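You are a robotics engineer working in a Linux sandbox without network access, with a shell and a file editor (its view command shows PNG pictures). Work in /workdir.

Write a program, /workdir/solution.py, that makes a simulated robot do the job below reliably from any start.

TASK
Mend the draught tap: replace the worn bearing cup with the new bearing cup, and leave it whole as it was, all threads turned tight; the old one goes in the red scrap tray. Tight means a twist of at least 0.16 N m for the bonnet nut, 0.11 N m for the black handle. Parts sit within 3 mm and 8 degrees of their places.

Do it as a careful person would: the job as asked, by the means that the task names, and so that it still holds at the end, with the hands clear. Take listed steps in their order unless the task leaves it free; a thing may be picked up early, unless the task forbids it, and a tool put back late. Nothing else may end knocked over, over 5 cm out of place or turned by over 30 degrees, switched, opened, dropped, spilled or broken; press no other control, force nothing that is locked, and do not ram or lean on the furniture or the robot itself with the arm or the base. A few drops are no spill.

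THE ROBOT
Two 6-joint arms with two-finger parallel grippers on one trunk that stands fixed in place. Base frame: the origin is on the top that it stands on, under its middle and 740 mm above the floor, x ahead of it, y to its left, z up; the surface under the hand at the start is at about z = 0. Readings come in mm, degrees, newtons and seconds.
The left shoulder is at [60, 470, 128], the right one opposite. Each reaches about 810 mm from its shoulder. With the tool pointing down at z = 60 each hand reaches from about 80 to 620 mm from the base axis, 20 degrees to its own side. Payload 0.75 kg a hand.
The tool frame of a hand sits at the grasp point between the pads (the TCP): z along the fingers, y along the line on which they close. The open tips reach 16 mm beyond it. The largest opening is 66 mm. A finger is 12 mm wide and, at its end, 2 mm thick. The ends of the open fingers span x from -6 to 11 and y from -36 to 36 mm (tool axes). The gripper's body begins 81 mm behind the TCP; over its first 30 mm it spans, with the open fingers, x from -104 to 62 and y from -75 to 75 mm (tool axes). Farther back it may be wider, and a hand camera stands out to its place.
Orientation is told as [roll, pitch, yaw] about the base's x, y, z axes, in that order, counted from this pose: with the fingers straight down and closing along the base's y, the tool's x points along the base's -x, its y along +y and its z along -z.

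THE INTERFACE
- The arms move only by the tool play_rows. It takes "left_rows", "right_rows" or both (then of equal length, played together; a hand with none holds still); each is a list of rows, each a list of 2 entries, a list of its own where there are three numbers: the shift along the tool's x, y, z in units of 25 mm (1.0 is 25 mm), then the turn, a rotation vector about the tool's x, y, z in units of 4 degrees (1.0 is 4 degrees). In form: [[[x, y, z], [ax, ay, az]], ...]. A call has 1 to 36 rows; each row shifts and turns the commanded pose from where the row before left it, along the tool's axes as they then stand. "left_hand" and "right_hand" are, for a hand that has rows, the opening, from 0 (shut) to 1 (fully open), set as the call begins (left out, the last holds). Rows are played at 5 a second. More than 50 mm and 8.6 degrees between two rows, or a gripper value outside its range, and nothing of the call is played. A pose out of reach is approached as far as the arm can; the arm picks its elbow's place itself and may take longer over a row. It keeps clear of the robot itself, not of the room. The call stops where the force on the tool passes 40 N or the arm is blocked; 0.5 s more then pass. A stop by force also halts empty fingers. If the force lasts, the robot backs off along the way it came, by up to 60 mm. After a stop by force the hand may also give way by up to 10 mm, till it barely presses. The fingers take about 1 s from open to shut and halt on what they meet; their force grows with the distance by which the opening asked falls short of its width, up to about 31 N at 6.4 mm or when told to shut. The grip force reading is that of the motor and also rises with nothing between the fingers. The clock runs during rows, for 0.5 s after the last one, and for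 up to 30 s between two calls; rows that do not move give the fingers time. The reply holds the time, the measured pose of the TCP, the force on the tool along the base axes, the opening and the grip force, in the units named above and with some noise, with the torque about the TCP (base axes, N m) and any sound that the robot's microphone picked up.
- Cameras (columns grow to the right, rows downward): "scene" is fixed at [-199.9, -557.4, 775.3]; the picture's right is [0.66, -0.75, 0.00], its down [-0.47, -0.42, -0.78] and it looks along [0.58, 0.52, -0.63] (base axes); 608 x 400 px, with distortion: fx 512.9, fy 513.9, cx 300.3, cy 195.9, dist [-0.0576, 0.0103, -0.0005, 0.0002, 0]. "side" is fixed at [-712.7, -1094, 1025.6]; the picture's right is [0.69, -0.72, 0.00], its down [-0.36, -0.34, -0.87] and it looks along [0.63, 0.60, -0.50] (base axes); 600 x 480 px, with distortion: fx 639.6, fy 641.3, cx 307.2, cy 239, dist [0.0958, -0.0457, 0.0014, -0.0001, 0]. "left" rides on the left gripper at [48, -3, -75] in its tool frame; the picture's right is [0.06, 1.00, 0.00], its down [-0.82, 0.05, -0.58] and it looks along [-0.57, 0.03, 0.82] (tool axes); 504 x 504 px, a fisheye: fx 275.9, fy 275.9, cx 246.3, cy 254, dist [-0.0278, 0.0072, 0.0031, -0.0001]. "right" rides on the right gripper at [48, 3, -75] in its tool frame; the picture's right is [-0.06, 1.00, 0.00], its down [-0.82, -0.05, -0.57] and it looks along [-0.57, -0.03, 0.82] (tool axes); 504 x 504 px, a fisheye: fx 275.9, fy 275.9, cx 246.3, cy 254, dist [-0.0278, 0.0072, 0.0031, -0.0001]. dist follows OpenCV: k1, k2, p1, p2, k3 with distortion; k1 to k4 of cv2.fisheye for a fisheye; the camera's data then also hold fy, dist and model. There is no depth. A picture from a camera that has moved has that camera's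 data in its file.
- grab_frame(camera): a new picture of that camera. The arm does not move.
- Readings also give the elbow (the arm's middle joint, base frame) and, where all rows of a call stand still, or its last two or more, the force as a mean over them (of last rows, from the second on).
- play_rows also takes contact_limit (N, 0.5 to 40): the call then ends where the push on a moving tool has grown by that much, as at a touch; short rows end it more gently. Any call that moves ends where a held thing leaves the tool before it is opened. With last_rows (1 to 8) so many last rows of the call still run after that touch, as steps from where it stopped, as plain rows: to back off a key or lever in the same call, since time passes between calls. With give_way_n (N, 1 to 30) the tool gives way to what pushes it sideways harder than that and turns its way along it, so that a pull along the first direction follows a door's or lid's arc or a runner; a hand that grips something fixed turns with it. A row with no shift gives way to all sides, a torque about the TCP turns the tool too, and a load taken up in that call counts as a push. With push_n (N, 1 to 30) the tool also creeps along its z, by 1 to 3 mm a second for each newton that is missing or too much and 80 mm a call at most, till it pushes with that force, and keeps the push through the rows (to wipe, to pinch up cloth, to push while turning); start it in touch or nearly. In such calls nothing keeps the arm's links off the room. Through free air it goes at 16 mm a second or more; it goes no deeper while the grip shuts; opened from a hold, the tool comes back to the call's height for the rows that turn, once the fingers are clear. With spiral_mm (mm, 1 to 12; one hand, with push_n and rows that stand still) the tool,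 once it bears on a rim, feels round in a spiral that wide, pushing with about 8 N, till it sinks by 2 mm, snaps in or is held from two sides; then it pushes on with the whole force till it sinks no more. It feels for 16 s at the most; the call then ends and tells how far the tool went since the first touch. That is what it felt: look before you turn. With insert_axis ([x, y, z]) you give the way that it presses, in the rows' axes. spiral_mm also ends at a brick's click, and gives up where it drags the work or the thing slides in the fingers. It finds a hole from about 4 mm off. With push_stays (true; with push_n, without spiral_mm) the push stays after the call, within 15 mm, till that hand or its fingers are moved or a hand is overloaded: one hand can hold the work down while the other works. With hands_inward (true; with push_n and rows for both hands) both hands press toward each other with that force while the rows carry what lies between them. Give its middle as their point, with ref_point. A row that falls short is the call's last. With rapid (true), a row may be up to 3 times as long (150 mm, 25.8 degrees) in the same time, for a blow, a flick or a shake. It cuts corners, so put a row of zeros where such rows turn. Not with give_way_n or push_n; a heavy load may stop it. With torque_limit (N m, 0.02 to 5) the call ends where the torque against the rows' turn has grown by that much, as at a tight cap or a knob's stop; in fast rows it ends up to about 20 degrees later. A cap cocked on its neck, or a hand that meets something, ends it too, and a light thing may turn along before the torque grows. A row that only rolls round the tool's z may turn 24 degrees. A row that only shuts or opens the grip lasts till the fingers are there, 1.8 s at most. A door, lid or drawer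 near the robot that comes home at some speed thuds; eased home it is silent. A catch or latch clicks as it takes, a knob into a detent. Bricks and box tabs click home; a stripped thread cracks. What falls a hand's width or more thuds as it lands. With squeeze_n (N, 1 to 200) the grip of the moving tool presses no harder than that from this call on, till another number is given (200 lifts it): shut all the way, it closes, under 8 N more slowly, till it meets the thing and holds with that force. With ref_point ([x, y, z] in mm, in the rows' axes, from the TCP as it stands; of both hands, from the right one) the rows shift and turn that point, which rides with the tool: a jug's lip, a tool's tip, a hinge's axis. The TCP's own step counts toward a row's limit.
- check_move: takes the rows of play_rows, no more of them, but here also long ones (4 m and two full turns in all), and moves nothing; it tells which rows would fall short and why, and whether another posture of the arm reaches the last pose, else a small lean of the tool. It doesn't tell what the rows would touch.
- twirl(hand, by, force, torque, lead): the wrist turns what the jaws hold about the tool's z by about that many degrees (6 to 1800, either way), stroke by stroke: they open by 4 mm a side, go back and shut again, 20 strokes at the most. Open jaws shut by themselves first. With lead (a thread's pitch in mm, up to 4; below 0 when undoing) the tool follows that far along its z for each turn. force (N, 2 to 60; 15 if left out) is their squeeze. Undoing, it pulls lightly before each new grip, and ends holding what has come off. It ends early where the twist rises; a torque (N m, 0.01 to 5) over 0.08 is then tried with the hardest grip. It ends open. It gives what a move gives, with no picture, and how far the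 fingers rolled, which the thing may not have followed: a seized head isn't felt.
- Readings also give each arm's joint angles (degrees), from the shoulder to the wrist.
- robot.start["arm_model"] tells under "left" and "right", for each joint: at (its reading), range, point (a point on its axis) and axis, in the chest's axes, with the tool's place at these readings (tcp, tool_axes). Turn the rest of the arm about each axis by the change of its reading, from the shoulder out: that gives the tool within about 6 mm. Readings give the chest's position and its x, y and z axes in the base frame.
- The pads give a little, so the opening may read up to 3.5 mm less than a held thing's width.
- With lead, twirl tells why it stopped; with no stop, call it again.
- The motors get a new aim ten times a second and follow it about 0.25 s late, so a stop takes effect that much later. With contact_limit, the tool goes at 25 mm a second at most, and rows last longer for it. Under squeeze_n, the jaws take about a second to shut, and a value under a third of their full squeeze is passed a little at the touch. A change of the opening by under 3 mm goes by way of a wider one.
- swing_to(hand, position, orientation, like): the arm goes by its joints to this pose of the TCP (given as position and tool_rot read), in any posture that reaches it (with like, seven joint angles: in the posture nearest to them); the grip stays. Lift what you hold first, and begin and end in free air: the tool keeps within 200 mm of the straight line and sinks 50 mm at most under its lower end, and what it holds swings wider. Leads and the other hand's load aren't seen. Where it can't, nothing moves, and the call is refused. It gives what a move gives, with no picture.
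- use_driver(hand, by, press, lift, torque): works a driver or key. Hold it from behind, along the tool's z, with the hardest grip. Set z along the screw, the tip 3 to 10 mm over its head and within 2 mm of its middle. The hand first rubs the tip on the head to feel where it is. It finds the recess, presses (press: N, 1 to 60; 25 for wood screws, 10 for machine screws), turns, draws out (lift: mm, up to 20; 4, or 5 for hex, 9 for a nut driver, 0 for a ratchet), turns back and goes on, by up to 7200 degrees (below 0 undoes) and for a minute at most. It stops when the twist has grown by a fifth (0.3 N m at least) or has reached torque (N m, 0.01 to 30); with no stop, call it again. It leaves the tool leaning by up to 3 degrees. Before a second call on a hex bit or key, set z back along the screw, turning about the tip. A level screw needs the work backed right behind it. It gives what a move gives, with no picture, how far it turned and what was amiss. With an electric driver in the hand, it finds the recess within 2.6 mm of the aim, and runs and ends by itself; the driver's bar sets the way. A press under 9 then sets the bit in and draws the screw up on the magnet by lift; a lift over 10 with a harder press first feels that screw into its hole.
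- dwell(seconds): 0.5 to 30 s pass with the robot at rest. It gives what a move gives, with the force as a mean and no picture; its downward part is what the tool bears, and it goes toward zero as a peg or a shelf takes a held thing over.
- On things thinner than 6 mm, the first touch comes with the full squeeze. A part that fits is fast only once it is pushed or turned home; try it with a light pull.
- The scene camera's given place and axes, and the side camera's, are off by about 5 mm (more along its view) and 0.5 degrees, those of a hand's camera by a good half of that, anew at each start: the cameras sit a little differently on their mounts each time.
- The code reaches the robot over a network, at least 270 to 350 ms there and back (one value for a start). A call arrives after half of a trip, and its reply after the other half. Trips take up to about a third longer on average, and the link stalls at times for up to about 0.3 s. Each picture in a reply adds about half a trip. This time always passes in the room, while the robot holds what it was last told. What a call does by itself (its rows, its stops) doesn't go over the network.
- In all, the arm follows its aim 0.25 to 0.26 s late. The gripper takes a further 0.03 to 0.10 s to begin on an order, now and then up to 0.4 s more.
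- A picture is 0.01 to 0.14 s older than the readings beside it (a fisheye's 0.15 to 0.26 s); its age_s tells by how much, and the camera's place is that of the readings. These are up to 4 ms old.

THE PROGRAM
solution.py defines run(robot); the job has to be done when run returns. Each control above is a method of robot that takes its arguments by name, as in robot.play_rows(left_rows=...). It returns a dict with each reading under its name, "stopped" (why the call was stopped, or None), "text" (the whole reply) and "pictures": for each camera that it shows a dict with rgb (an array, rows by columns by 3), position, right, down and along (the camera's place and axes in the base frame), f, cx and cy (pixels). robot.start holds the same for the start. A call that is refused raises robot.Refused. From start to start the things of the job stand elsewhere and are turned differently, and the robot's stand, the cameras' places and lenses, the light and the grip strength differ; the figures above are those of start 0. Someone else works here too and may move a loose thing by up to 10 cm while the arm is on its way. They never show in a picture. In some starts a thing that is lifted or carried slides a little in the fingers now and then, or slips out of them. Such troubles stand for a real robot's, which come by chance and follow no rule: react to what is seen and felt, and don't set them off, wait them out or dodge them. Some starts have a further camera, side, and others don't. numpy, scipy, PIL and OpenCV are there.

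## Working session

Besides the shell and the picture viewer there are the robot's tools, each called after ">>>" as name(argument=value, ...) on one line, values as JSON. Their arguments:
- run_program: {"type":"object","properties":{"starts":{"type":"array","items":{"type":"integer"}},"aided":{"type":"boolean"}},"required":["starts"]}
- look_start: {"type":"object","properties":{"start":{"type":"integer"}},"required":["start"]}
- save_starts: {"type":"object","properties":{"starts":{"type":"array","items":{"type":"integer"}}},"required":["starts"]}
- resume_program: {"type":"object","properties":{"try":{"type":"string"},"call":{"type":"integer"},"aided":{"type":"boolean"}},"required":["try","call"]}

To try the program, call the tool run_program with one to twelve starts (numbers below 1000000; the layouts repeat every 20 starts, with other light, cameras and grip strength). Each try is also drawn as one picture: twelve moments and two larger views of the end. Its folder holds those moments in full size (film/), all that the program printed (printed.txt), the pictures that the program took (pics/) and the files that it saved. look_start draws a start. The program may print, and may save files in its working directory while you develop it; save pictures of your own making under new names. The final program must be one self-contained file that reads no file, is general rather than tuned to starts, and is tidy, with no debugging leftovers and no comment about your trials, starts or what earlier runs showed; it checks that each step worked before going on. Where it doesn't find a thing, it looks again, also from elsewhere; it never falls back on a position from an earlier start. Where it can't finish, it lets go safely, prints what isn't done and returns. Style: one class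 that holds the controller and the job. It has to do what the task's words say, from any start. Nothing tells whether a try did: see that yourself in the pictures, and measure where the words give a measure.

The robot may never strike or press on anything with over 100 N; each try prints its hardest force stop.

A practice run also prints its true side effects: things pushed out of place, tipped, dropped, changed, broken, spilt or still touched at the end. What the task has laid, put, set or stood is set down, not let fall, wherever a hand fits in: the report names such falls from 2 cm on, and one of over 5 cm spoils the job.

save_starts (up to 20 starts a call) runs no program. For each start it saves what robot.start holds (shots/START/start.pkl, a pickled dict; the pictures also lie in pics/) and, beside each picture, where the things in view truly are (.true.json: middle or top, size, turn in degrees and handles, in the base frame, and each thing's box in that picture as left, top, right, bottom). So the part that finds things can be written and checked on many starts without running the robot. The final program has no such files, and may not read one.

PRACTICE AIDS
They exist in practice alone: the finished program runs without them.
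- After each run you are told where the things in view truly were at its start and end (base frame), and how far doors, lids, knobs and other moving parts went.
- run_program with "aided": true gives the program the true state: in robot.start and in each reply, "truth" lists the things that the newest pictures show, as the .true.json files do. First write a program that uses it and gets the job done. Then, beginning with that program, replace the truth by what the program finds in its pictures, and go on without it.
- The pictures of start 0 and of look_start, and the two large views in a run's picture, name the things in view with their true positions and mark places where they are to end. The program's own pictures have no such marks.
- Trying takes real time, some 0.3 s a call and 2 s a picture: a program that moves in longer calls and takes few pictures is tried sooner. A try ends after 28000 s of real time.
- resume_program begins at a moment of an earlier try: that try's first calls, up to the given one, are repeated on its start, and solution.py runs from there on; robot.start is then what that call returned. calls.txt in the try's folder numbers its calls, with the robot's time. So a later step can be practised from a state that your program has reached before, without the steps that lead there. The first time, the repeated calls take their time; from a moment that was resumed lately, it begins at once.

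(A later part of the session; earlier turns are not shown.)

```bash
cd /workdir; cat src/20_cam.py src/25_parts.py
```

```text
# ---------------------------------------------------------------- pictures

def make_view(picture):
    """A picture with its lens and pose; colours are divided by that of the green table."""
    rgb = picture["rgb"].astype(np.float32) + 2
    pixels = rgb[::4, ::4].reshape(-1, 3)
    pixels = pixels[(pixels[:, 1] > 35) & (pixels[:, 1] < 254)]
    greenness = pixels[:, 1] / (pixels[:, 0] + pixels[:, 2])
    table = np.median(pixels[greenness > np.percentile(greenness, 75)], 0)
    colour = rgb / table
    axes = square_up(np.transpose([picture["right"], picture["down"], picture["along"]]))
    return SimpleNamespace(
        colour=colour, white=257 / table, pose=frame(axes, picture["position"]),
        focal=np.array([picture["f"], picture.get("fy", picture["f"])]),
        centre=np.array([picture["cx"], picture["cy"]]),
        dist=np.array(picture.get("dist", np.zeros(5)), float), fisheye=picture.get("model") == "fisheye")


def altered(record, **changes):
    return SimpleNamespace(**{**vars(record), **changes})


def hues(view):
    """The view with most of its brightness taken out, so that chrome stands out by its outline alone."""
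    colour = ndimage.gaussian_filter(view.colour, (0.5, 0.5, 0))
    green = colour[..., 1:2]
    return altered(view, colour=np.dstack([2 * colour[..., ::2] / (green + 0.05), 0.3 * np.log(green + 0.1)]))


def is_table(colour):
    red, green, blue = np.moveaxis(colour, -1, 0)
    return (np.abs(red / green - 1) < 0.14) & (np.abs(blue / green - 1) < 0.1) & (green > 0.3)


def lens_scale(view, angle):
    return 1 + sum(k * angle ** (2 * n + 2) for n, k in enumerate(view.dist[:4]))


def project(view, points, pose=None):
    pose = view.pose if pose is None else pose
    local = (np.asarray(points, float) - pose[:3, 3]) @ pose[:3, :3]
    if view.fisheye:
        radius = np.linalg.norm(local[..., :2], axis=-1, keepdims=True) + 1e-9
        angle = np.minimum(np.arctan2(radius, local[..., 2:]), 1.6)
        flat = local[..., :2] / radius * angle * lens_scale(view, angle)
    else:
        flat = np.clip(local[..., :2] / np.maximum(local[..., 2:], 1), -1.5, 1.5)
        square = (flat ** 2).sum(-1, keepdims=True)
        flat = flat * (1 + view.dist[0] * square + view.dist[1] * square ** 2)
    return flat * view.focal + view.centre


def rays(view, pixels):
    seen = (np.asarray(pixels, float) - view.centre) / view.focal
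    size = np.linalg.norm(seen, axis=-1, keepdims=True) + 1e-9
    true = size
    for _ in range(6):
        true = size / (lens_scale(view, true) if view.fisheye
                       else 1 + view.dist[0] * true ** 2 + view.dist[1] * true ** 4)
    angle = true if view.fisheye else np.arctan(true)
    return np.concatenate([seen / size * np.sin(angle), np.cos(angle)], -1) @ view.pose[:3, :3].T


def on_level(view, pixels, height):
    direction = rays(view, pixels)
    return view.pose[:3, 3] + direction * (height - view.pose[2, 3]) / np.minimum(direction[..., 2:], -1e-3)


def in_picture(view, pixels, margin=6):
    height, width = view.colour.shape[:2]
    inside = (pixels > margin).all(-1) & (pixels < [width - 1 - margin, height - 1 - margin]).all(-1)
    return inside & (np.linalg.norm(pixels - view.centre, axis=-1) < (285 - margin if view.fisheye else 1e4))


def sample(image, pixels):
    if image.ndim == 3:
        return np.stack([sample(image[..., k], pixels) for k in range(image.shape[2])], -1)
    return ndimage.map_coordinates(image, [pixels[..., 1], pixels[..., 0]], order=1, mode="nearest")


def outline_normals(view, points, tangents, inner, pose=None):
    """Pixels of outline points and the picture's normals there, pointing away from the inner points."""
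    pixels = project(view, points, pose)
    along = unit(project(view, points + 0.1 * tangents, pose) - pixels)
    normals = np.stack([along[:, 1], -along[:, 0]], 1)
    return pixels, normals * np.sign(((pixels - project(view, inner, pose)) * normals).sum(1, keepdims=True))


def find_edges(image, pixels, normals, reach):
    """Along each normal, the place within reach where the image rises most steeply, and that slope."""
    step, pad = 0.25, 6
    offsets = np.arange(-reach - pad * step, reach + pad * step + 1e-6, step)
    profiles = sample(image, pixels[:, None] + normals[:, None] * offsets[:, None])
    slopes = ndimage.gaussian_filter1d(profiles, 0.6 / step, axis=1, order=1, mode="nearest") / step
    if slopes.ndim == 3:
        slopes = np.linalg.norm(slopes, axis=-1)
    best, index = slopes[:, pad:-pad].argmax(1) + pad, np.arange(len(pixels))
    before, peak, after = (slopes[index, best + k] for k in (-1, 0, 1))
    found = offsets[best] + step * np.clip(0.5 * (before - after) / (before - 2 * peak + after - 1e-9), -1, 1)
    return pixels + normals * found[:, None], peak * ((peak >= before) & (peak >= after))


def bright_spot(image, pixel, radius):
    """The middle of the bright spot near a pixel, and how far it stands out."""
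    grid = np.mgrid[-1:1:25j, -1:1:25j].reshape(2, -1).T
    grid = grid[np.linalg.norm(grid, axis=1) <= 1]
    rim = np.linalg.norm(grid, axis=1) > 0.8
    for _ in range(5):
        values = sample(image, pixel + radius * grid)
        ground = np.median(values[rim])
        contrast = np.percentile(values, 95) - ground
        weights = np.clip((values - ground) / (contrast + 1e-6) - 0.15, 0, 0.4) + 1e-9
        pixel = pixel + radius * weights @ grid / weights.sum()
    return pixel, contrast if np.percentile(values[rim], 85) - ground < 0.5 * contrast else 0


# ---------------------------------------------------------------- the fingers and the stand as landmarks

def finger_outline(opening):
    """Points on the outline of both fingers as the hand's camera sees it, with tangents and inner points."""
    points, tangents = [], []
    for side in (-1, 1):
        face = side * opening / 2
        for start, direction, steps in (
                ([-0.93, face, TIP], [-0.167, 0, -1], np.linspace(3, 50, 12)),
                ([-0.93, face, TIP], [1, 0, 0], np.linspace(2, 7.8, 6)),
                ([8.81, face + side * 1.69, TIP], [0.263, side * 0.207, -1], np.linspace(3, 35, 12))):
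            points += [np.add(start, np.multiply(direction, s)) for s in steps]
            tangents += [direction] * len(steps)
    points = np.array(points)
    inner = np.c_[np.full(len(points), 5.0), np.sign(points[:, 1]) * opening / 2, np.minimum(points[:, 2], 8)]
    return points, np.array(tangents, float), inner


def fit_mount(arm, views):
    """Learn where the camera sits on the hand from the outline of the open fingers in some pictures."""
    lens = views[0]
    shade = np.log(np.max([view.colour[..., 1] for view in views], 0) + 0.25)
    points, tangents, inner = finger_outline(FULL_OPENING)
    pixels, normals = outline_normals(lens, points, tangents, inner, arm.camera)
    shifts = np.mgrid[-7:7.1:0.7, -6:6.1:0.75, -11:11.1:1.0].reshape(3, -1).T
    trials, smooth = project(lens, points - shifts[:, None], arm.camera), ndimage.gaussian_filter(shade, 1)
    contrast = np.clip(sample(smooth, trials + 2.5 * normals) - sample(smooth, trials - 2.5 * normals), -1, 0.7)
    mount, prior = np.r_[0, 0, 0, shifts[contrast.sum(1).argmax()]], arm.covariance[MOUNT, MOUNT]
    for reach in (4, 2, 1.5):
        pixels, normals = outline_normals(lens, points, tangents, inner, nudged(arm.camera, mount))
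        found, slopes = find_edges(np.exp(shade / 2), pixels, normals, reach)
        good = slopes > 0.05

        def misses(change):
            return ((project(lens, points, nudged(arm.camera, change)) - found) * normals).sum(1)[good] / 0.4
        mount, posterior = robust_fit(misses, mount, PLAY_SPREAD / 10, arm.errors[MOUNT], np.linalg.inv(prior), reach)
    if (np.abs(misses(mount)) < 1.5).sum() < 0.7 * len(points):
        return False
    learn(arm, np.eye(len(arm.errors))[MOUNT], prior, mount - arm.errors[MOUNT], posterior)
    return True


def stand_marks(view, pose, reach):
    """Screws and edges of the stand near their expected pixels: points, pixels, normals and weights."""
    green, marks = view.colour[..., 1], []
    for screw in SCREWS:
        pixel = project(view, screw, pose)
        if in_picture(view, pixel, 10):
            found, contrast = bright_spot(green, pixel, 6.5 * view.focal[0] / np.linalg.norm(screw - pose[:3, 3]))
            if contrast > 0.25 and np.linalg.norm(found - pixel) < reach + 1:
                marks += [(screw, found, normal, 1 / 0.3) for normal in np.eye(2)]
    points, outward = rectangle(*PLATE, 8)
    points[((pose[:3, 3] - points) * outward).sum(1) > 0, 2] = 0
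    pixels, normals = outline_normals(view, points, np.cross(outward, UP), points - outward, pose)
    found, slopes = find_edges(green, pixels, normals, reach)
    inside = sample(view.colour, found - 3.5 * normals)
    good = (in_picture(view, pixels) & (slopes > 0.05) & is_table(sample(view.colour, found + 3 * normals))
            & ~is_table(inside) & (inside[:, 1] > 0.17))
    marks += [(p, f, n, 1 / 0.6) for p, f, n in zip(points[good], found[good], normals[good])]
    return [np.array(column) for column in zip(*marks)] if marks else None


def fit_stand(view, prior, start=np.zeros(6), reaches=(6, 3, 2)):
    """The change of the view's pose that lays the stand over its picture, or None where too little shows."""
    change = start
    for reach in reaches:
        marks = stand_marks(view, nudged(view.pose, change), reach)
        if marks is None:
            return None
        points, found, normals, weights = marks

        def misses(trial):
            return ((project(view, points, nudged(view.pose, trial)) - found) * normals).sum(1) * weights
        change, posterior = robust_fit(misses, change, PLAY_SPREAD / 10, 0, np.linalg.inv(prior), reach / 2)
    agree = np.abs(misses(change)) < 1.5
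    if agree.sum() < 16 or agree.mean() < 0.6:
        return None
    return SimpleNamespace(change=change, posterior=posterior, support=int(agree.sum()))


def locate(arm, view, start=None):
    """Set the view's pose on the bench from the arm's model and, where the stand shows, learn from it."""
    view.pose = true_camera(arm, view.joints, arm.errors)
    slope = jacobian(lambda errors: difference(true_camera(arm, view.joints, errors), view.pose),
                     arm.errors, ERROR_SPREAD / 100)
    prior = slope @ arm.covariance @ slope.T + np.diag(PLAY_SPREAD ** 2)
    fit = fit_stand(view, prior, np.zeros(6) if start is None else difference(start, view.pose))
    if fit is not None:
        learn(arm, slope, prior, fit.change, fit.posterior)
        view.pose = nudged(view.pose, fit.change)
    view.tool = view.pose @ np.linalg.inv(nudged(arm.camera, arm.errors[MOUNT]))
    return fit


def find_plate(view):
    """Search a picture, posed in the base frame, for the stand's plate, which looks the same after a half turn.
    Gives the base's and the camera's bench poses."""
    grey = view.colour.min(2)
    spots = ndimage.gaussian_filter(grey, 1.2) - ndimage.gaussian_filter(grey, 3.5)
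    rows, columns = np.nonzero((spots == ndimage.maximum_filter(spots, 7)) & (spots > 0.05))
    pixels = np.c_[columns, rows].astype(float)
    angles = np.linspace(0, 2 * np.pi, 12, endpoint=False)
    places = on_level(view, pixels, PLATE[4])
    around = sample(view.colour, project(view, places[:, None] + 7.5 * np.c_[np.cos(angles), np.sin(angles), 0 * angles]))
    plain = (~is_table(around) & (np.abs(around[..., 0] / around[..., 2] - 1) < 0.25)).mean(1) > 0.7
    keep = plain & (np.linalg.norm(places[:, :2] - [300, 0], axis=1) < 450) & (around[..., 1].std(1) < 0.15)
    order = np.argsort(-spots[rows, columns][keep])[:30]
    pixels, places = pixels[keep][order], places[keep][order]
    guesses = {}
    for (i, j), (a, b) in itertools.product(itertools.permutations(range(len(places)), 2), ((0, 1), (1, 2))):
        seen, true = places[j] - places[i], SCREWS[b] - SCREWS[a]
        if abs(np.linalg.norm(seen) / np.linalg.norm(true) - 1) > 0.13:
            continue
        turn = rotation(UP * (np.arctan2(true[1], true[0]) - np.arctan2(seen[1], seen[0])))
        bench = frame(turn, (SCREWS[a] + SCREWS[b] - turn @ (places[i] + places[j])) / 2)
        distances = np.linalg.norm(apply(bench, places)[:, None] - SCREWS, axis=2)
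        pairs = tuple((k, distances[:, k].argmin()) for k in range(4) if distances[:, k].min() < 14)
        if len(pairs) >= 3:
            guesses[pairs] = bench
    prior, best = np.diag(np.r_[np.radians([3, 3, 6]), 25, 25, 6] ** 2), None
    for pairs, bench in guesses.items():
        screws, spots_used = map(list, zip(*pairs))
        trial = altered(view, pose=bench @ view.pose)
        change, _ = robust_fit(
            lambda c: (project(trial, SCREWS[screws], nudged(trial.pose, c)) - pixels[spots_used]).ravel(),
            np.zeros(6), PLAY_SPREAD / 10, 0, np.linalg.inv(prior), 10)
        fit = fit_stand(trial, prior, change, (4, 2))
        if fit is not None and fit.support >= (best[0] if best else 28):
            best = (fit.support, bench, nudged(trial.pose, fit.change))
    return best and best[1:]


def find_tap(arm, views):
    """Learn the bench's place from some pictures. Tells whether they leave no doubt which way round the tap stands."""
    solid = np.array([[6 * np.cos(a), 6 * np.sin(a), z] for a in range(6) for z in range(165, 211, 9)]
                     + [[62, y, z] for y in range(-20, 21, 8) for z in range(55, 86, 6)], float)
    for view in views:
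        view.pose = true_camera(arm, view.joints, arm.errors)
        found = find_plate(view)
        for turn in (np.eye(4), HALF_TURN) if found else ():
            trial = altered(arm, bench=turn @ found[0])
            locate(trial, view, turn @ found[1])
            fitted = [other for other in views if other is view or locate(trial, other)]
            gaps, turned_gaps = (sum(share(other, is_table(other.colour), points) for other in fitted)
                                 for points in (solid, apply(HALF_TURN, solid)))
            if turned_gaps > 0.2 + 4 * gaps:
                vars(arm).update(vars(trial))
                return True
    return False


# ---------------------------------------------------------------- the parts and the tray

def circle(radius, height, angles):
    return np.stack([radius * np.cos(angles), radius * np.sin(angles), height + 0 * angles], -1)


def has_tint(colour, tint):
    red, green, blue = np.moveaxis(colour, -1, 0)
    return np.all([(low < value) & (value < high)
                   for value, (low, high) in zip((red / green, blue / green, green), tint)], 0)


def tinted(view, part):
    """The pixels that have the part's colour, or its glare."""
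    glare = (view.colour > 0.88 * view.white).sum(2) >= 2
    return has_tint(view.colour, part.tint) | (glare & (part in (NEW_CUP, NUT, COLLAR)))


def unhidden(view, points):
    """Which points the fingers do not hide."""
    eye, local = (apply(np.linalg.inv(view.tool), p) for p in (view.pose[:3, 3], points))
    clear = True
    for face in (11, -4):
        way = (face - eye[0]) / np.minimum(local[..., 0] - eye[0], -1e-6)
        hit = eye + way[..., None] * (local - eye)
        clear &= (way > 1) | (np.abs(hit[..., 1]) < view.opening / 2 - 1) | (hit[..., 2] > TIP + 1)
    return clear


def share(view, mask, points):
    """The share of the points, along their last axis, that are seen to fall on the mask."""
    pixels = project(view, points)
    return (sample(mask.astype(np.float32), pixels) * in_picture(view, pixels, 2) * unhidden(view, points)).mean(-1)


def rim_points(part, pose, eye):
    """Points on the rims that show from the eye, and their tangents, in the part's own frame."""
    x, y, _ = apply(np.linalg.inv(pose), eye)
    points = []
    for radius, height, bearing, half in part.rims:
        flank = np.degrees(np.arccos(min(1, radius / np.hypot(x, y))))
        if bearing == 0 and half < 180:
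            half = max(1, min(half, flank - 5))
        angles = bearing + np.linspace(-half, half, int(half * radius / 30)) if half else np.array([-flank, flank])
        points += list(circle(radius, height, np.arctan2(y, x) + np.radians(angles)))
    return np.array(points), np.cross(UP, points)


def fit_part(view, part, pose, spread, trials, shown=None):
    """Lay the part's rims over the picture's edges: first the best of some trial changes of its pose, then
    a fit within the spread. Gives the new pose and the share of the rims that lie on an edge."""
    points, tangents = rim_points(part, pose, view.pose[:3, 3])
    if shown is not None:
        visible = shown(apply(pose, points))
        points, tangents = points[visible], tangents[visible]

    def outline(change):
        placed = nudged(pose, change)
        return outline_normals(view, apply(placed, points), tangents @ placed[:3, :3].T, apply(placed, points * UP))
    _, normals = outline(np.zeros(6))
    arms = points @ pose[:3, :3].T
    tried = project(view, pose[:3, 3] + arms + np.cross(trials[:, None, :3], arms) + trials[:, None, 3:])
    steps = np.linalg.norm(sample(view.colour, tried + 1.3 * normals) - sample(view.colour, tried - 1.3 * normals), axis=-1)
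    change = trials[(np.sqrt(np.minimum(steps, 0.6)).mean(1) - 0.003 * ((trials / spread) ** 2).sum(1)).argmax()]
    for reach in (2.5, 1.5):
        pixels, normals = outline(change)
        found, slopes = find_edges(view.colour, pixels, normals, reach)
        good = (slopes > 0.03) & in_picture(view, pixels)

        def misses(trial):
            return ((project(view, apply(nudged(pose, trial), points)) - found) * normals).sum(1)[good] / 0.7
        change, _ = robust_fit(misses, change, PLAY_SPREAD / 10, 0, np.diag(spread ** -2.0), 1)
    return nudged(pose, change), (np.abs(misses(change)) < 1.3).sum() / len(points)


def fit_upright(view, part, foot, reach, rise=0.3):
    """Where an upright part's foot is, within reach and rise of a guess, and the fit's support."""
    steps = np.linspace(-reach, reach, 2 * int(reach / 0.6) + 1)
    shifts = np.array(list(itertools.product(steps, steps, np.arange(-int(rise), rise))))
    spread = np.r_[0.002, 0.002, 0.002, reach, reach, rise]
    pose, support = fit_part(view, part, frame(origin=foot), spread, np.pad(shifts, ((0, 0), (3, 0))))
    return pose[:3, 3], support


def fit_held(view, part, expected):
    """A held part's pose in the tool's frame, near the expected one, and the fit's support."""
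    own = altered(view, pose=np.linalg.inv(view.tool) @ view.pose)
    tilt, ahead, along = np.mgrid[-0.18:0.18:7j, -5:5:21j, -6:6:13j].reshape(3, -1)
    trials = np.c_[0 * tilt, tilt, 0 * tilt, ahead + tilt * expected[2, 3], 0 * tilt, along]
    spread = np.r_[0.01, 0.03, 0.003, 2 + 0.02 * expected[2, 3], 0.4, 1.5]
    return fit_part(own, part, expected, spread, trials, lambda points: np.abs(points[:, 1]) < 0.82 * part.radius)


def face_ring(part):
    return circle(part.bore + 0.55 * (0.85 * part.radius - part.bore), part.height, np.linspace(0, 2 * np.pi, 14, False))


def spot_part(view, part, near, reach):
    """Places within reach of a point where the part seems to stand on the table: (score up to 1, foot), best first."""
    mask = tinted(view, part)
    ground = is_table(view.colour) & ~mask
    rows, columns = np.nonzero(ndimage.binary_closing(mask, iterations=2 + int(part.bore * 2.5)))
    tops = on_level(view, np.c_[columns, rows], part.height)
    seen = (level_distance(tops, near) < reach) & (level_distance(tops, view.pose[:3, 3]) < 2 * view.pose[2, 3])
    feet = np.pad(np.unique(np.round(tops[seen, :2] / 2), axis=0) * 2, ((0, 0), (0, 1)))
    feet = feet[share(view, mask, feet[:, None] + face_ring(part)) > 0.45]
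    sight = feet - view.pose[:3, 3]
    angles = np.arctan2(sight[:, 1:2], sight[:, :1]) + np.linspace(-1.6, 1.6, 9)
    radius = part.radius + 1.5 + np.linalg.norm(sight, axis=1, keepdims=True) / 130
    scores = (share(view, mask, feet[:, None] + face_ring(part)) ** 2
              * (0.15 + 0.85 * share(view, ground, feet[:, None] + circle(radius, part.height, angles)))
              * (0.15 + 0.85 * share(view, ground, feet[:, None] + circle(radius, 0, angles + np.pi))))
    spots = []
    while len(spots) < 4 and scores.max(initial=0) > 0.15:
        apart = level_distance(feet, feet[scores.argmax()])
        spots.append((scores.max(), feet[(apart < 8) & (scores > 0.93 * scores.max())].mean(0)))
        scores = scores * (apart > 2 * part.radius)
    return spots


def confirm_part(view, part, guesses):
    """The foot of the part where a close picture shows it standing on the table near one of some guesses, or None."""
    mask, best = tinted(view, part), (0.42, None)
    for guess in guesses:
        foot, support = fit_upright(view, part, guess * [1, 1, 0], 6)
        if support > best[0] and share(view, mask, foot + face_ring(part)) > 0.4:
            best = (support, foot)
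    return best[1]


def on_chart(field, points):
    """The values of a field over the chart under some points."""
    return sample(field, (np.atleast_2d(points)[..., 1::-1] - CHART[0, 0, 1::-1]) / CELL).reshape(np.shape(points)[:-1])


def find_tray(view):
    """The middle of the red tray where a picture shows enough of its outline, or None."""
    red = ndimage.binary_closing(has_tint(view.colour, RED), iterations=2)
    depth = ndimage.distance_transform_edt(share(view, red, CHART[:, :, None] + np.outer([2, 14, 26], UP)) > 0.9)
    if depth.max() * CELL < 15:
        return None
    rim, outward = rectangle(*TRAY, 12)
    middle, grid = CHART[depth == depth.max()][0], np.mgrid[-6:7, -6:7, 0:1].reshape(3, -1).T
    for step in (6, 1.5):
        middles, best = middle + step * grid, -np.inf
        for yaw in np.radians(np.arange(0, 180, 9)):
            points, normals = middles[:, None] + rim @ rotation(UP * yaw).T, outward @ rotation(UP * yaw).T
            inner, outer = points - 4 * normals, points + 5 * normals
            outer[((view.pose[:3, 3] - points) * normals).sum(-1) > 0, 2] = 0
            scores = (share(view, red, inner) + share(view, ~red, outer)) / 2 - share(view, ~red, inner) - share(view, red, outer)
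            if scores.max() > best:
                best, middle = scores.max(), middles[scores > scores.max() - 0.01].mean(0)
    return middle if best > 0.4 else None
```

```bash
cd /workdir; cat src/30_arm.py
```

```text
class TapMender:
    """The controller of both arms, and the job."""

    def __init__(self, robot):
        self.robot = robot
        self.arms = [make_arm(robot.start, hand) for hand in HANDS]
        self.note(robot.start)
        for arm in self.arms:
            arm.aim = arm.read
            mounted = make_view(robot.start["pictures"][arm.name]).pose @ np.linalg.inv(arm.camera)
            arm.camera_offset = mounted[:3, 3] - arm.read[:3, 3]
        self.steps = ([(self.strip, part) for part in (HANDLE, COLLAR, NUT, WASHER)] + [(self.scrap, WORN_CUP)]
                      + [(self.refit, part) for part in (NEW_CUP, WASHER, NUT, COLLAR, HANDLE)] + [(self.straighten, HANDLE)])
        self.work = None
        self.stack = {WORN_CUP, WASHER, NUT, COLLAR, HANDLE}
        self.places = {}
        self.tray = None
        self.overviews = []
        self.table_votes, self.paper_votes = np.zeros((2,) + CHART.shape[:2])
        self.from_things = self.from_paper = np.full(CHART.shape[:2], 500.0)

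    # ------------------------------------------------------------ readings and rows

    def note(self, reply):
        for arm in self.arms:
            if arm.name + "_position" in reply:
                turn = Rotation.from_euler("xyz", reply[arm.name + "_tool_rot"], degrees=True).as_matrix()
                arm.read = frame(turn @ FINGERS_DOWN, reply[arm.name + "_position"])
                coarse = np.radians(np.array(reply[arm.name + "_joint angles"])[JOINTS])
                fine = inverse(arm, arm.read, coarse)
                arm.joints = coarse if fine is None else fine
                arm.opening = reply[arm.name + "_opening"]
                arm.twist = reply[arm.name + "_torque"][2]

    def call(self, control, **arguments):
        reply = getattr(self.robot, control)(**arguments)
        self.note(reply)
        return reply

    def tool(self, arm):
        """Where the tool truly is on the bench."""
        return true_tool(arm, arm.joints, arm.errors)

    def foot(self, arm):
        """Where the held part's foot is on the bench."""
        return (self.tool(arm) @ arm.hold)[:3, 3]

    def play(self, arm, aims, opening=None):
        """Play one row for each aim. A stop, or the loss of the held part, is a mishap."""
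        options = {} if opening is None else {arm.name + "_hand": float(np.clip(opening / FULL_OPENING, 0, 1))}
        arm.parked = False
        for first in range(0, len(aims), 36):
            rows = []
            for aim in aims[first:first + 36]:
                step, arm.aim = np.linalg.inv(arm.aim) @ aim, aim
                rows.append([(step[:3, 3] / 25).tolist(), (np.degrees(rotvec(step[:3, :3])) / 4).tolist()])
            stopped = self.call("play_rows", **{arm.name + "_rows": rows}, **options)["stopped"]
            if stopped:
                arm.aim = arm.read
            if arm.part and arm.opening < arm.part.width - 5:
                part, arm.part = arm.part, None
                raise Mishap(f"the {part.name} left the fingers")
            if stopped:
                raise Mishap(f"the {arm.name} arm was stopped: {stopped}")

    def shift(self, arm, shift, pace=10):
        self.play(arm, line(arm.aim, shifted(arm.aim, shift), pace))

    def roll(self, arm, degrees, pitch=0.0, pace=23.9, rest=0):
        """Roll about the tool's axis, anticlockwise from above, rising by a pitch for each turn."""
        count = int(np.ceil(abs(degrees) / pace + 1e-6))
        aims = [arm.aim @ frame(rotation(-UP * np.radians(angle)), -UP * pitch * angle / 360)
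                for angle in np.linspace(0, degrees, count + 1)[1:]]
        self.play(arm, aims + aims[-1:] * rest)

    def rolled(self, arm):
        """How far the wrist is rolled, anticlockwise from above, in degrees."""
        return arm.side * np.degrees(arm.joints[5])

    # ------------------------------------------------------------ moves on the bench

    def aim_for(self, arm, pose):
        joints = joints_for(arm, pose, arm.joints)
        if joints is None:
            raise Mishap(f"a pose is out of the {arm.name} arm's reach")
        return forward(arm, joints)[0]

    def tool_for(self, arm, point, yaw):
        """The tool pose that brings the TCP, or the held part's foot, upright to a point."""
        if arm.part is None:
            return within_reach(arm, upright(point, yaw))
        return within_reach(arm, frame(rotation(UP * np.radians(yaw)), point) @ np.linalg.inv(arm.hold), point)

    def move(self, arm, pose, offset=None, pace=20):
        """Go to a bench pose in a straight line, with the aim set off by what the arm is known to miss."""
        aim = nudged(self.aim_for(arm, pose), arm.droop if offset is None else offset)
        self.play(arm, line(arm.aim, aim, pace))

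    def rise(self, arm, height, pace=12):
        """Go straight up until the TCP is at this height."""
        pose = self.tool(arm)
        pivot = self.foot(arm) if arm.part else pose[:3, 3]
        lift = UP * max(0, height - pose[2, 3])
        self.move(arm, within_reach(arm, shifted(pose, lift), pivot + lift), arm.droop - arm.drag, pace)

    def settle_at(self, arm, pose, within=0.7, tries=4):
        """Come to rest at a bench pose, correcting the aim by what the readings still miss."""
        goal = self.aim_for(arm, pose)
        for _ in range(tries):
            aim = nudged(goal, arm.droop)
            self.play(arm, line(arm.aim, aim, 20) + shrinking_spiral(arm, aim))
            miss = difference(goal, arm.read)
            arm.droop = arm.droop + miss * [0.7, 0.7, 0.7, 1, 1, 1]
            if np.linalg.norm(miss[3:] * [1, 1, 0.5]) < within:
                break

    def lower_to(self, arm, pose, top=20, within=1.5):
        """Come down on a bench pose in steps, each of which corrects what the one before missed.
        Gives the offset with which the aim should go on downward."""
        def above(height):
            pivot = (pose @ arm.hold if arm.part else pose)[:3, 3] + UP * height
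            return within_reach(arm, shifted(pose, UP * height), pivot)
        self.settle_at(arm, above(top), within)
        offset = arm.droop + arm.drag
        for height in (10, 4, 0):
            self.move(arm, above(height), offset, 5)
            offset = offset + difference(self.aim_for(arm, above(height)), arm.read) * [0.3, 0.3, 0.3, 0.8, 0.8, 0.6]
            if height == 4:
                arm.drag = offset - arm.droop
        return offset

    def feel_down(self, arm, height):
        """Go on down in small steps until the held part rests, as it should at this height, then ease off."""
        heights, stalled = [self.foot(arm)[2]], 2
        while len(heights) <= stalled or heights[-1 - stalled] - heights[-1] > 1.6:
            self.shift(arm, -2.5 * UP)
            heights.append(self.foot(arm)[2])
            stalled = 2 if heights[-1] < height + 2.5 else 3
            if heights[-1] < height - 12:
                raise Mishap(f"the {arm.part.name} found no rest")
        self.shift(arm, 2 * stalled * UP)

    def room(self, points, without=None):
        """How far each point is from the things on the table, apart from one part."""
        things, paper, height = on_chart(self.from_things, points), on_chart(self.from_paper, points), points[..., 2]
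        posts = [(np.zeros(3), 17, 125), (np.zeros(3), 13, 212 if HANDLE in self.stack else LEVER_TOP),
                 (base_pose(self.arms[0], self.arms[0].errors)[:3, 3], 60, 1000)]
        posts += [([x, 0, 0], 24, 92) for x in (-25, 25, 50)]
        posts += [(foot, part.radius, part.height) for part, foot in self.places.items() if part is not without]
        distances = [np.hypot(things, shortfall(32, height)), np.hypot(paper + 0.25 * height, shortfall(270, height))]
        for foot, radius, top in posts:
            aside, over = level_distance(points, foot) - radius, height - top
            distances.append(np.where((aside > 0) & (over > 0), np.hypot(aside, over), np.maximum(aside, over)))
        return np.min(distances, 0)

    def hand_points(self, arm):
        points = gripper_points(arm.opening)
        if arm.part is None:
            return points
        return np.vstack([points, apply(arm.hold, circle(arm.part.radius, 0, np.arange(6)))])

    def travel(self, arm, pose, opening=None):
        """Go to a pose in the open along the clearest of some routes."""
        goal = posture(arm, pose)
        if goal is None:
            raise Mishap(f"a pose is out of the {arm.name} arm's reach")
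        ends, points, best = (self.tool(arm), pose), self.hand_points(arm), None
        for height, back in itertools.product((0, 130, 200, 260), (0, 110)) if arm.oriented else [(0, 0)]:
            corners = [posture(arm, within_reach(arm, shifted(end, UP * shortfall(end[2, 3], height)
                                                              + back * unit((shoulder(arm) - end[:3, 3]) * [1, 1, 0]))))
                       for end in ends if back or end[2, 3] < height]
            if any(corner is None for corner in corners):
                continue
            route = [arm.joints]
            for corner in corners + [goal]:
                route += joint_line(arm, route[-1], corner, 30 if arm.part else 40) + [corner]
            swept = np.array([apply(true_tool(arm, joints, arm.errors), points) for joints in route])
            gaps = np.minimum(self.room(swept), swept[..., 2] + 10).min(1)
            cost = (shortfall(gaps, 45) ** 2 + 3 * shortfall(gaps, 20) ** 2 + 15).sum()
            if best is None or cost < best[0]:
                best = (cost, route)
        aims = [nudged(forward(arm, joints)[0], arm.droop) for joints in best[1][1:]]
        self.play(arm, line(arm.aim, aims[0], 45) + aims[1:], opening)

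    def before_chest(self, arm, x, y, z, yaw):
        """A bench pose given in the base frame, with y and yaw counted toward the arm's own side."""
        return within_reach(arm, base_pose(arm, arm.errors) @ upright([x, arm.side * y, z], arm.side * yaw))

    def park(self, arm):
        if not arm.parked:
            self.travel(arm, self.before_chest(arm, 280, 440, 300, 0))
            arm.parked = True

    def use(self, arm):
        """Clear the bench of the other arm, and let this one learn its errors if it has not yet."""
        self.park(self.other(arm))
        if arm.oriented and not arm.studied:
            self.study(arm)
        return arm

    def other(self, arm):
        return next(other for other in self.arms if other is not arm)

    # ------------------------------------------------------------ looking

    def picture(self, arm):
        """A picture from the hand's camera, once the arm has come to rest."""
        view = make_view(self.call("grab_frame", camera=arm.name)["pictures"][arm.name])
        fine = inverse(arm, shifted(view.pose @ np.linalg.inv(arm.camera), -arm.camera_offset), arm.joints)
        view.joints, view.opening = arm.joints if fine is None else fine, arm.opening
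        return view

    def look(self, arm):
        view = self.picture(arm)
        view.fit = locate(arm, view)
        return view

    def chart(self, view):
        """Add what a picture shows of the free table, the leaflet and the tray to the chart."""
        pixels = project(view, CHART)
        colour = sample(view.colour, pixels)
        seen = in_picture(view, pixels) & (level_distance(CHART, view.pose[:3, 3]) < 1.9 * view.pose[2, 3])
        self.table_votes += seen & is_table(colour)
        self.paper_votes += seen & has_tint(colour, WHITE)
        if self.tray is None:
            self.spot_tray(view)
        paper = ndimage.binary_opening(ndimage.binary_closing(self.paper_votes > self.table_votes, iterations=2), iterations=4)
        things = ndimage.binary_opening(self.table_votes == 0)
        self.from_things, self.from_paper = (CELL * ndimage.distance_transform_edt(~cells) if cells.any()
                                             else np.full(cells.shape, 500.0) for cells in (things, paper))
        self.overviews.append(view)

    def spot_tray(self, view):
        """Take the tray's place from a picture, if it shows there."""
        self.tray = find_tray(view)
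        if self.tray is not None:
            self.table_votes[level_distance(CHART, self.tray) < 50] = 0

    def orient(self, arm):
        """Look round from above until the camera's mount is known and the tap is found."""
        self.use(arm)
        views, mounted = [], False
        for place in LOOKOUTS:
            self.travel(arm, self.before_chest(arm, *place))
            views.append(self.picture(arm))
            mounted = mounted or (len(views) >= 3 and fit_mount(arm, views))
            if mounted and find_tap(arm, views):
                arm.oriented = True
                for view in views:
                    self.chart(view)
                return
        raise Unfinished(f"the {arm.name} hand's camera did not find the tap")

    def study(self, arm):
        """Look at the tap's plate from several sides and heights to learn the arm's errors."""
        home = shoulder(arm)
        beyond = shortfall(530, level_distance(home, 0))
        seen = 0
        for bearing, distance, height in ((0, 150, 230), (0, 165, 100), (45, 155, 150), (20, 150, 220),
                                          (-40, 160, 135), (-35, 150, 230)):
            angle = np.arctan2(home[1], home[0]) + arm.side * np.radians(bearing)
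            self.travel(arm, self.tool_for(arm, circle(distance + beyond / 2, height, angle), np.degrees(angle) + 180))
            view = self.look(arm)
            seen += view.fit is not None
            self.chart(view)
        if seen < 3:
            raise Unfinished(f"the {arm.name} hand's camera cannot make out the tap's plate")
        arm.studied = True
```

```bash
cd /workdir; cat src/40_job.py
```

```text
    # ------------------------------------------------------------ gripping

    def grip(self, arm, part, foot, view=None):
        """Shut the fingers on a part whose foot stands here, as a picture just taken shows it or else by the arm's
        model, and check that they hold it."""
        error = np.zeros(6) if view is None else difference(view.tool, self.tool(arm))
        self.play(arm, [arm.aim], opening=0)
        if abs(arm.opening - part.width) > 3:
            raise Mishap(f"the fingers did not close on the {part.name}")
        tool = nudged(self.tool(arm), error)
        axis, middle = unit(UP @ tool[:3, :3] * [1, 0, 1]), foot + UP * min(part.grip, 0.6 * part.height)
        origin = apply(np.linalg.inv(tool), middle) * [1, 0, 1] - axis * (middle - foot)[2]
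        arm.part, arm.hold = part, frame(np.transpose([np.cross([0, 1, 0], axis), [0, 1, 0], axis]), origin)

    def let_go(self, arm, gap=26):
        opening, arm.part = arm.opening + gap, None
        self.play(arm, [arm.aim], opening=opening)

    def check_hold(self, arm):
        """See how the part lies in the fingers; gives the picture."""
        view = self.look(arm)
        hold, support = fit_held(view, arm.part, arm.hold)
        if support > 0.45:
            arm.hold = hold
        return view

    def grip_pose(self, arm, part, foot, yaw):
        """The tool pose around a standing part; a thin ring is taken by the middle of the fingertips."""
        pose = upright(foot + UP * part.grip, yaw) @ frame(origin=[0 if part.thread else -2, 0, 0])
        return within_reach(arm, pose, foot + UP * part.height / 2)

    def best_grip(self, arm, part, foot):
        """The score and the yaw of the clearest and most upright way to stand the hand around a part."""
        points, choices = gripper_points(2 * part.radius + 28), [(-np.inf, 0)]
        for yaw in range(-180, 180, 15):
            pose = self.grip_pose(arm, part, foot, yaw)
            joints = posture(arm, pose)
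            if joints is not None:
                gap = self.room(apply(pose, points), part)
                low = apply(pose, points)[:, 2] < 40
                choices.append((min(gap[~low].min(), 30) + 0.5 * min(gap[low].min(), 12) - 0.6 * lean_of(pose)
                                - 150 * abs(pose[2, 1]) - 2 * abs(joints[5]), yaw))
        return max(choices)

    def best_arm(self, part, foot):
        return max(self.arms, key=lambda arm: self.best_grip(arm, part, foot)[0] + 10 * (arm is self.work))

    # ------------------------------------------------------------ on the table

    def free_spot(self, *arms):
        """A free place on the table near the tap that these arms reach well."""
        base = base_pose(arms[0], arms[0].errors)[:3, 3]
        cost = (np.abs(level_distance(CHART, 0) - 150) + 6 * shortfall(self.room(CHART), 60)
                + 2 * shortfall(self.from_paper, 160) + 4 * shortfall(level_distance(CHART, base), 200))
        for arm in arms:
            span = level_distance(CHART, shoulder(arm))
            cost += 0.3 * span + 4 * (shortfall(545, span) + shortfall(span, 270))
        return CHART[np.unravel_index(cost.argmin(), cost.shape)]

    def spots(self, view, part, near, reach):
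        """What spot_part gives, less what lies on the tap, the leaflet or another part."""
        others = [(foot, other.radius + 4) for other, foot in self.places.items() if other is not part]
        return [(score, foot) for score, foot in spot_part(view, part, near, reach)
                if on_chart(self.from_paper, foot) > 10
                and all(level_distance(foot, other) > gap for other, gap in others + [(np.zeros(3), 45)])]

    def find_part(self, view, part, near):
        return confirm_part(view, part, [near] + [foot for _, foot in self.spots(view, part, near, 140)])

    def sightings(self, part, views):
        """Places where these pictures may show the part, likeliest first."""
        spots, places = [spot for view in views for spot in self.spots(view, part, np.zeros(3), 600)], []
        while len(places) < 3:
            weights = [sum(score ** 3 for score, other in spots if level_distance(foot, other) < 20) + own ** 3
                       for own, foot in spots]
            if max(weights, default=0) < 0.2:
                break
            places.append(spots[int(np.argmax(weights))][1])
            spots = [spot for spot in spots if level_distance(spot[1], places[-1]) >= 25]
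        return places

    def whereabouts(self, part):
        """Places to look for a part: where it was last, then whatever pictures from elsewhere suggest."""
        if part in self.places:
            yield self.places[part]
        for arm in (self.work, self.other(self.work)):
            self.use(arm)
            views = []
            for place in LOOKOUTS:
                self.travel(arm, self.before_chest(arm, *place), opening=FULL_OPENING)
                views.append(self.look(arm))
                self.chart(views[-1])
            yield from self.sightings(part, views)

    def close_in(self, part, foot, taker):
        """Follow a part with the camera and grip it. Gives the arm, or None where the part is not there."""
        arm = None
        for _ in range(7):
            if arm is None:
                arm = self.use(taker or self.best_arm(part, foot))
                yaw = self.best_grip(arm, part, foot)[1]
                self.travel(arm, self.grip_pose(arm, part, foot + UP * 75, yaw), opening=2 * part.radius + 28)
                seen = self.find_part(self.look(arm), part, foot)
                if seen is None:
                    return None
                moved, foot = level_distance(seen, foot), seen
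                self.places[part] = foot
                if moved > 20:
                    arm = None
                    continue
            self.lower_to(arm, self.grip_pose(arm, part, foot, yaw))
            view = self.look(arm)
            seen = self.find_part(view, part, foot)
            if seen is not None:
                self.places[part] = foot = seen
                ahead, aside, below = apply(np.linalg.inv(view.tool), self.grip_pose(arm, part, foot, yaw)[:3, 3])
                if abs(ahead) < 1.8 and abs(aside) < 3.5 and abs(below) < 2.5:
                    self.grip(arm, part, foot, view)
                    return arm
            if seen is None or np.hypot(ahead, aside) > 8:
                self.rise(arm, part.grip + 75)
                arm = None
        raise Mishap(f"the hand did not get round the {part.name}")

    def pick_up(self, part, taker=None):
        for foot in self.whereabouts(part):
            arm = self.close_in(part, foot, taker)
            if arm:
                self.rise(arm, part.grip + 45)
                self.check_hold(arm)
                del self.places[part]
                return arm
        raise Unfinished(f"the {part.name} was not found")

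    def hover(self, arm, spot):
        """Carry the held part to above a place; gives the yaw to set it down with."""
        yaw = self.best_grip(arm, arm.part, spot)[1]
        self.travel(arm, self.tool_for(arm, spot + UP * 60, yaw))
        return yaw

    def set_down(self, arm, spot, yaw):
        """Lower the held part until it stands, let go and draw back; gives a picture of it."""
        part = arm.part
        self.lower_to(arm, self.tool_for(arm, spot + UP * 7, yaw), within=4)
        self.feel_down(arm, spot[2])
        if self.foot(arm)[2] > spot[2] + 7:
            raise Mishap(f"something is in the way of the {part.name}")
        self.places[part] = self.foot(arm) * [1, 1, 0]
        self.let_go(arm)
        self.rise(arm, part.grip + 70)
        return self.look(arm)

    def put_aside(self, arm, *takers):
        """Stand the held part on a free place of the table."""
        part, spot = arm.part, self.free_spot(arm, *takers)
        yaw = self.hover(arm, spot)
        self.check_hold(arm)
        seen = self.find_part(self.set_down(arm, spot, yaw), part, self.places[part])
        if seen is None:
            raise Mishap(f"the {part.name} does not stand where it was put")
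        self.places[part] = seen

    # ------------------------------------------------------------ at the tap

    def at_tap(self, arm, aside, back, height):
        """The pose, looking across the tap, with the TCP or the held part's foot off the lever's axis by so much."""
        return self.tool_for(arm, np.array([-aside, arm.side * back, height], float), -90 * arm.side)

    def reach_round(self, arm, part):
        """Stand the open fingers around a part on the tap; the handle is entered from the side."""
        pose = self.grip_pose(arm, part, UP * part.seat, -90 * arm.side)
        if part is HANDLE:
            self.travel(arm, self.at_tap(arm, 0, 85, pose[2, 3]), opening=FULL_OPENING)
            self.move(arm, pose)
            self.look(arm)
            self.settle_at(arm, pose)
        else:
            self.travel(arm, self.at_tap(arm, 0, 0, LEVER_TOP + 35), opening=2 * part.radius + 28)
            self.look(arm)
            self.lower_to(arm, pose)

    def leave_tap(self, arm):
        """Draw the open hand back from the tap."""
        if HANDLE in self.stack:
            self.roll(arm, self.side_roll(arm))
            self.move(arm, self.at_tap(arm, 0, 85, self.tool(arm)[2, 3]))
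        else:
            self.rise(arm, LEVER_TOP + 25)

    def side_roll(self, arm):
        """The roll that makes the hand look across the tap."""
        return arm.side * np.degrees(posture(arm, self.at_tap(arm, 0, 0, LEVER_TOP))[5]) - self.rolled(arm)

    def regrip(self, arm, roll, recentre=False):
        """Open, roll the wrist to this angle, and shut again on the same part."""
        part, hold = arm.part, arm.hold
        self.let_go(arm, 22)
        self.roll(arm, roll - self.rolled(arm))
        if recentre:
            self.look(arm)
            x, y, _ = -self.tool(arm)[:3, 0]
            self.settle_at(arm, upright(UP * (part.seat + part.grip + 3), np.degrees(np.arctan2(y, x))), 1.0, 2)
        self.grip(arm, part, UP * part.seat)
        arm.hold = hold

    def unscrew(self, arm):
        """Undo the held part stroke by stroke until a light pull lifts it."""
        part, turned = arm.part, 0
        while turned < part.thread.run + 2400:
            self.regrip(arm, -ROLL_END)
            self.roll(arm, 2 * ROLL_END, PITCH)
            turned += 2 * ROLL_END
            if turned > part.thread.run + 200:
                before = arm.read[2, 3]
                self.shift(arm, 12 * UP, 4)
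                if arm.read[2, 3] - before > 4:
                    return
                self.shift(arm, -12 * UP, 4)
        raise Unfinished(f"the {part.name} does not come off")

    def take_off(self, part):
        """Take the topmost part off the tap."""
        arm = self.use(self.work)
        self.reach_round(arm, part)
        self.grip(arm, part, UP * part.seat)
        if part.thread:
            self.unscrew(arm)
        self.rise(arm, LEVER_TOP + 18 + arm.hold[2, 3], 8)
        self.stack.remove(part)
        return arm

    def find_lever(self, arm):
        """See from three sides where the tip of the loose lever leans to."""
        self.travel(arm, self.at_tap(arm, 0, 25, LEVER_TOP + 25), opening=FULL_OPENING)
        tips = []
        for turn in (0, 35, -35):
            yaw = turn - 90 * arm.side
            self.move(arm, self.tool_for(arm, circle(-25, 162, np.radians(yaw)), yaw))
            tip, support = fit_upright(hues(self.look(arm)), LEVER, np.zeros(3), 3.5)
            tips.append(tip * [1, 1, 0] * (support > 0.4))
        self.rise(arm, LEVER_TOP + 25)
        return np.median(tips, 0)

    def feel_round(self, arm, pose, height):
        """Where the held part has stopped above this height, press toward the pose in widening circles until it sinks."""
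        aim, angles = nudged(self.aim_for(arm, pose), arm.droop), np.linspace(0, 2 * np.pi, 8, endpoint=False)
        radius = 2
        while radius < 9 and self.foot(arm)[2] > height:
            radius += 1
            self.play(arm, line(arm.aim, aim, 10)[:-1] + [shifted(aim, step) for step in circle(radius, 0, angles)])
        if radius > 2:
            self.play(arm, [shifted(aim, step) for step in circle(np.linspace(radius, 0, 16), 0, np.tile(angles, 2))])
        if self.foot(arm)[2] > height:
            raise Mishap(f"the {arm.part.name} does not go down the lever")

    def thread_on(self, arm, tip):
        """Slide the held part over the lever's tip and down until it rests."""
        def at_height(place, height):
            return self.tool_for(arm, place + UP * height, -90 * arm.side)
        part, axis = arm.part, np.zeros(3)
        mouth, rest = 0, part.seat
        if part.thread:
            mouth, rest = part.thread.mouth, part.seat + (part.thread.run + 170) * PITCH / 360
        entry = LEVER_TOP - mouth
        self.travel(arm, self.at_tap(arm, 70, 0, LEVER_TOP + 22))
        self.check_hold(arm)
        self.move(arm, at_height(tip, LEVER_TOP + 22))
        offset = self.lower_to(arm, at_height(tip, entry + 2), mouth + 18, 0.7)
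        self.move(arm, at_height(tip, entry - 9), offset, 2.5)
        self.feel_round(arm, at_height(tip, entry - 9), entry - 3.5)
        if rest + 5 < self.foot(arm)[2]:
            self.move(arm, at_height(axis, rest + 5), offset, 5)
        self.feel_down(arm, rest)
        self.feel_round(arm, at_height(axis, rest - 2), rest + 3.5)

    def tighten(self, arm, run):
        """Screw the held part down, briskly for so many degrees and then by feel, until its twist is reached."""
        part, turned, idle, twists = arm.part, 0, [], []
        self.regrip(arm, ROLL_END, True)
        while turned < part.thread.run + 1200:
            left = self.rolled(arm) + ROLL_END
            if left < 12:
                self.regrip(arm, ROLL_END)
                twists = []
                continue
            step = 4 if twists and twists[-1] > 0.06 else np.clip(run - turned, 12, min(left, 165))
            self.roll(arm, -step, PITCH, 16, 3)
            turned += step
            twists.append(arm.twist - np.median(idle or [0.08]))
            if twists[-1] < 0.06:
                idle.append(arm.twist)
            if np.mean(twists[-2:]) > part.thread.twist or (len(twists) > 14 and min(twists[-14:]) > 0.06):
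                if max(twists) < part.thread.twist - 0.06:
                    raise Mishap(f"the fingers slip on the {part.name} before it is tight")
                self.roll(arm, 12)
                return
        raise Mishap(f"the {part.name} does not get tight")

    # ------------------------------------------------------------ the steps

    def strip(self, part):
        """Take a part off the tap and stand it on the table."""
        if part in self.stack:
            self.put_aside(self.take_off(part))

    def seek_tray(self):
        """Look round until the tray's place is known."""
        for arm, place in itertools.product((self.work, self.other(self.work)), LOOKOUTS):
            if self.tray is None:
                self.travel(self.use(arm), self.before_chest(arm, *place))
                self.chart(self.look(arm))
        if self.tray is None:
            raise Unfinished("the scrap tray was not found")

    def scrap(self, part):
        """Put the worn part into the tray, by way of the table where only the other arm reaches the tray."""
        self.seek_tray()
        arm = self.take_off(part) if part in self.stack else self.pick_up(part)
        for _ in range(5):
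            self.seek_tray()
            taker = self.best_arm(part, self.tray)
            if taker is not arm and level_distance(self.tray, shoulder(arm)) > 655:
                self.put_aside(self.use(arm), taker)
                arm = self.pick_up(part, taker)
            expected, yaw = self.tray, self.hover(self.use(arm), self.tray + UP * 4)
            self.spot_tray(self.check_hold(arm))
            if self.tray is not None and level_distance(expected, self.tray) < 20:
                view = self.set_down(arm, self.tray + UP * 4, yaw)
                self.spot_tray(view)
                self.seek_tray()
                if level_distance(self.places[part], self.tray) > 35:
                    raise Mishap(f"the {part.name} is not in the tray")
                return
        raise Mishap("the tray did not stay put")

    def refit(self, part):
        """Put a part back on the tap."""
        arm, run = self.work, 0
        if part in self.stack:
            self.reach_round(self.use(arm), part)
            self.grip(arm, part, UP * part.seat)
        else:
            tip = self.find_lever(self.use(arm))
            taker = self.pick_up(part)
            if taker is not arm or lean_of(arm.hold) > 6:
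                self.put_aside(taker, arm)
                self.pick_up(part, arm)
            self.thread_on(arm, tip)
            self.stack.add(part)
            run = part.thread.run if part.thread else 0
        if part.thread:
            self.tighten(arm, run)
        self.let_go(arm, 40 if part.thread else 26)
        self.leave_tap(arm)

    def straighten(self, part):
        """Pinch the handle from two sides until it stands over its place."""
        arm = self.use(self.work)
        for _ in range(4):
            self.travel(arm, self.at_tap(arm, 0, 45, part.seat + part.grip + 30), opening=FULL_OPENING)
            foot, support = fit_upright(self.look(arm), part, UP * part.seat, 6)
            if support > 0.4 and level_distance(foot, 0) < 1.8:
                return
            self.reach_round(arm, part)
            for turn in (90, -90):
                self.grip(arm, part, UP * part.seat)
                self.let_go(arm, 40)
                self.roll(arm, arm.side * turn)
            self.leave_tap(arm)
        raise Unfinished(f"the {part.name} does not stand straight")

    def free_hands(self):
        """Stand on the table what a hand carries, and bring the hands into the open."""
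        for arm in sorted(self.arms, key=lambda arm: arm.parked):
            at_tap = level_distance(self.tool(arm)[:3, 3], 0) < 25
            if arm.part and arm.part not in self.stack:
                self.rise(arm, (LEVER_TOP + 18 if at_tap else 50) + arm.hold[2, 3])
                self.put_aside(self.use(arm))
            elif at_tap:
                self.let_go(arm, 30)
                self.leave_tap(arm)
            elif not arm.parked:
                self.let_go(arm, 20)
                self.rise(arm, 110)

    def recover(self, part):
        """Free the hands, and feel whether a part that is not on the table sits on the tap."""
        self.free_hands()
        if part not in self.places:
            arm = self.use(self.work)
            self.stack.add(part)
            self.reach_round(arm, part)
            self.play(arm, [arm.aim], opening=0)
            found = abs(arm.opening - part.width) < 3
            self.let_go(arm, 40 if part.thread else 26)
            self.leave_tap(arm)
            if not found:
                self.stack.remove(part)

    def attempt(self, step, part):
        """Do a step, and after a mishap recover and do it again."""
        trouble = None
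        for _ in range(5):
            try:
                if trouble:
                    self.recover(part)
                return step(part)
            except Mishap as mishap:
                trouble = str(mishap)
                print(f"Trying again: {trouble}.")
        raise Unfinished(trouble)

    def mend(self):
        for arm in self.arms:
            self.orient(arm)
        self.work = self.use(min(self.arms, key=lambda arm: level_distance(shoulder(arm), 0)))
        for foot in self.sightings(NEW_CUP, self.overviews)[:1]:
            self.places[NEW_CUP] = foot
        while self.steps:
            self.attempt(*self.steps[0])
            del self.steps[0]
        self.park(self.work)

    def give_up(self, trouble):
        """Let go safely and say what is left to do."""
        print(f"Giving up: {trouble}.")
        print("Not done:", ", ".join(f"{step.__name__} the {part.name}" for step, part in self.steps) or "clear the hands")
        try:
            if self.work:
                self.free_hands()
                for arm in self.arms:
                    self.park(arm)
        except (Mishap, Unfinished, self.robot.Refused) as further:
            print(f"The hands may not be clear: {further}.")


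def run(robot):
    mender = TapMender(robot)
    try:
        mender.mend()
    except (Mishap, Unfinished, robot.Refused) as trouble:
        mender.give_up(trouble)
```

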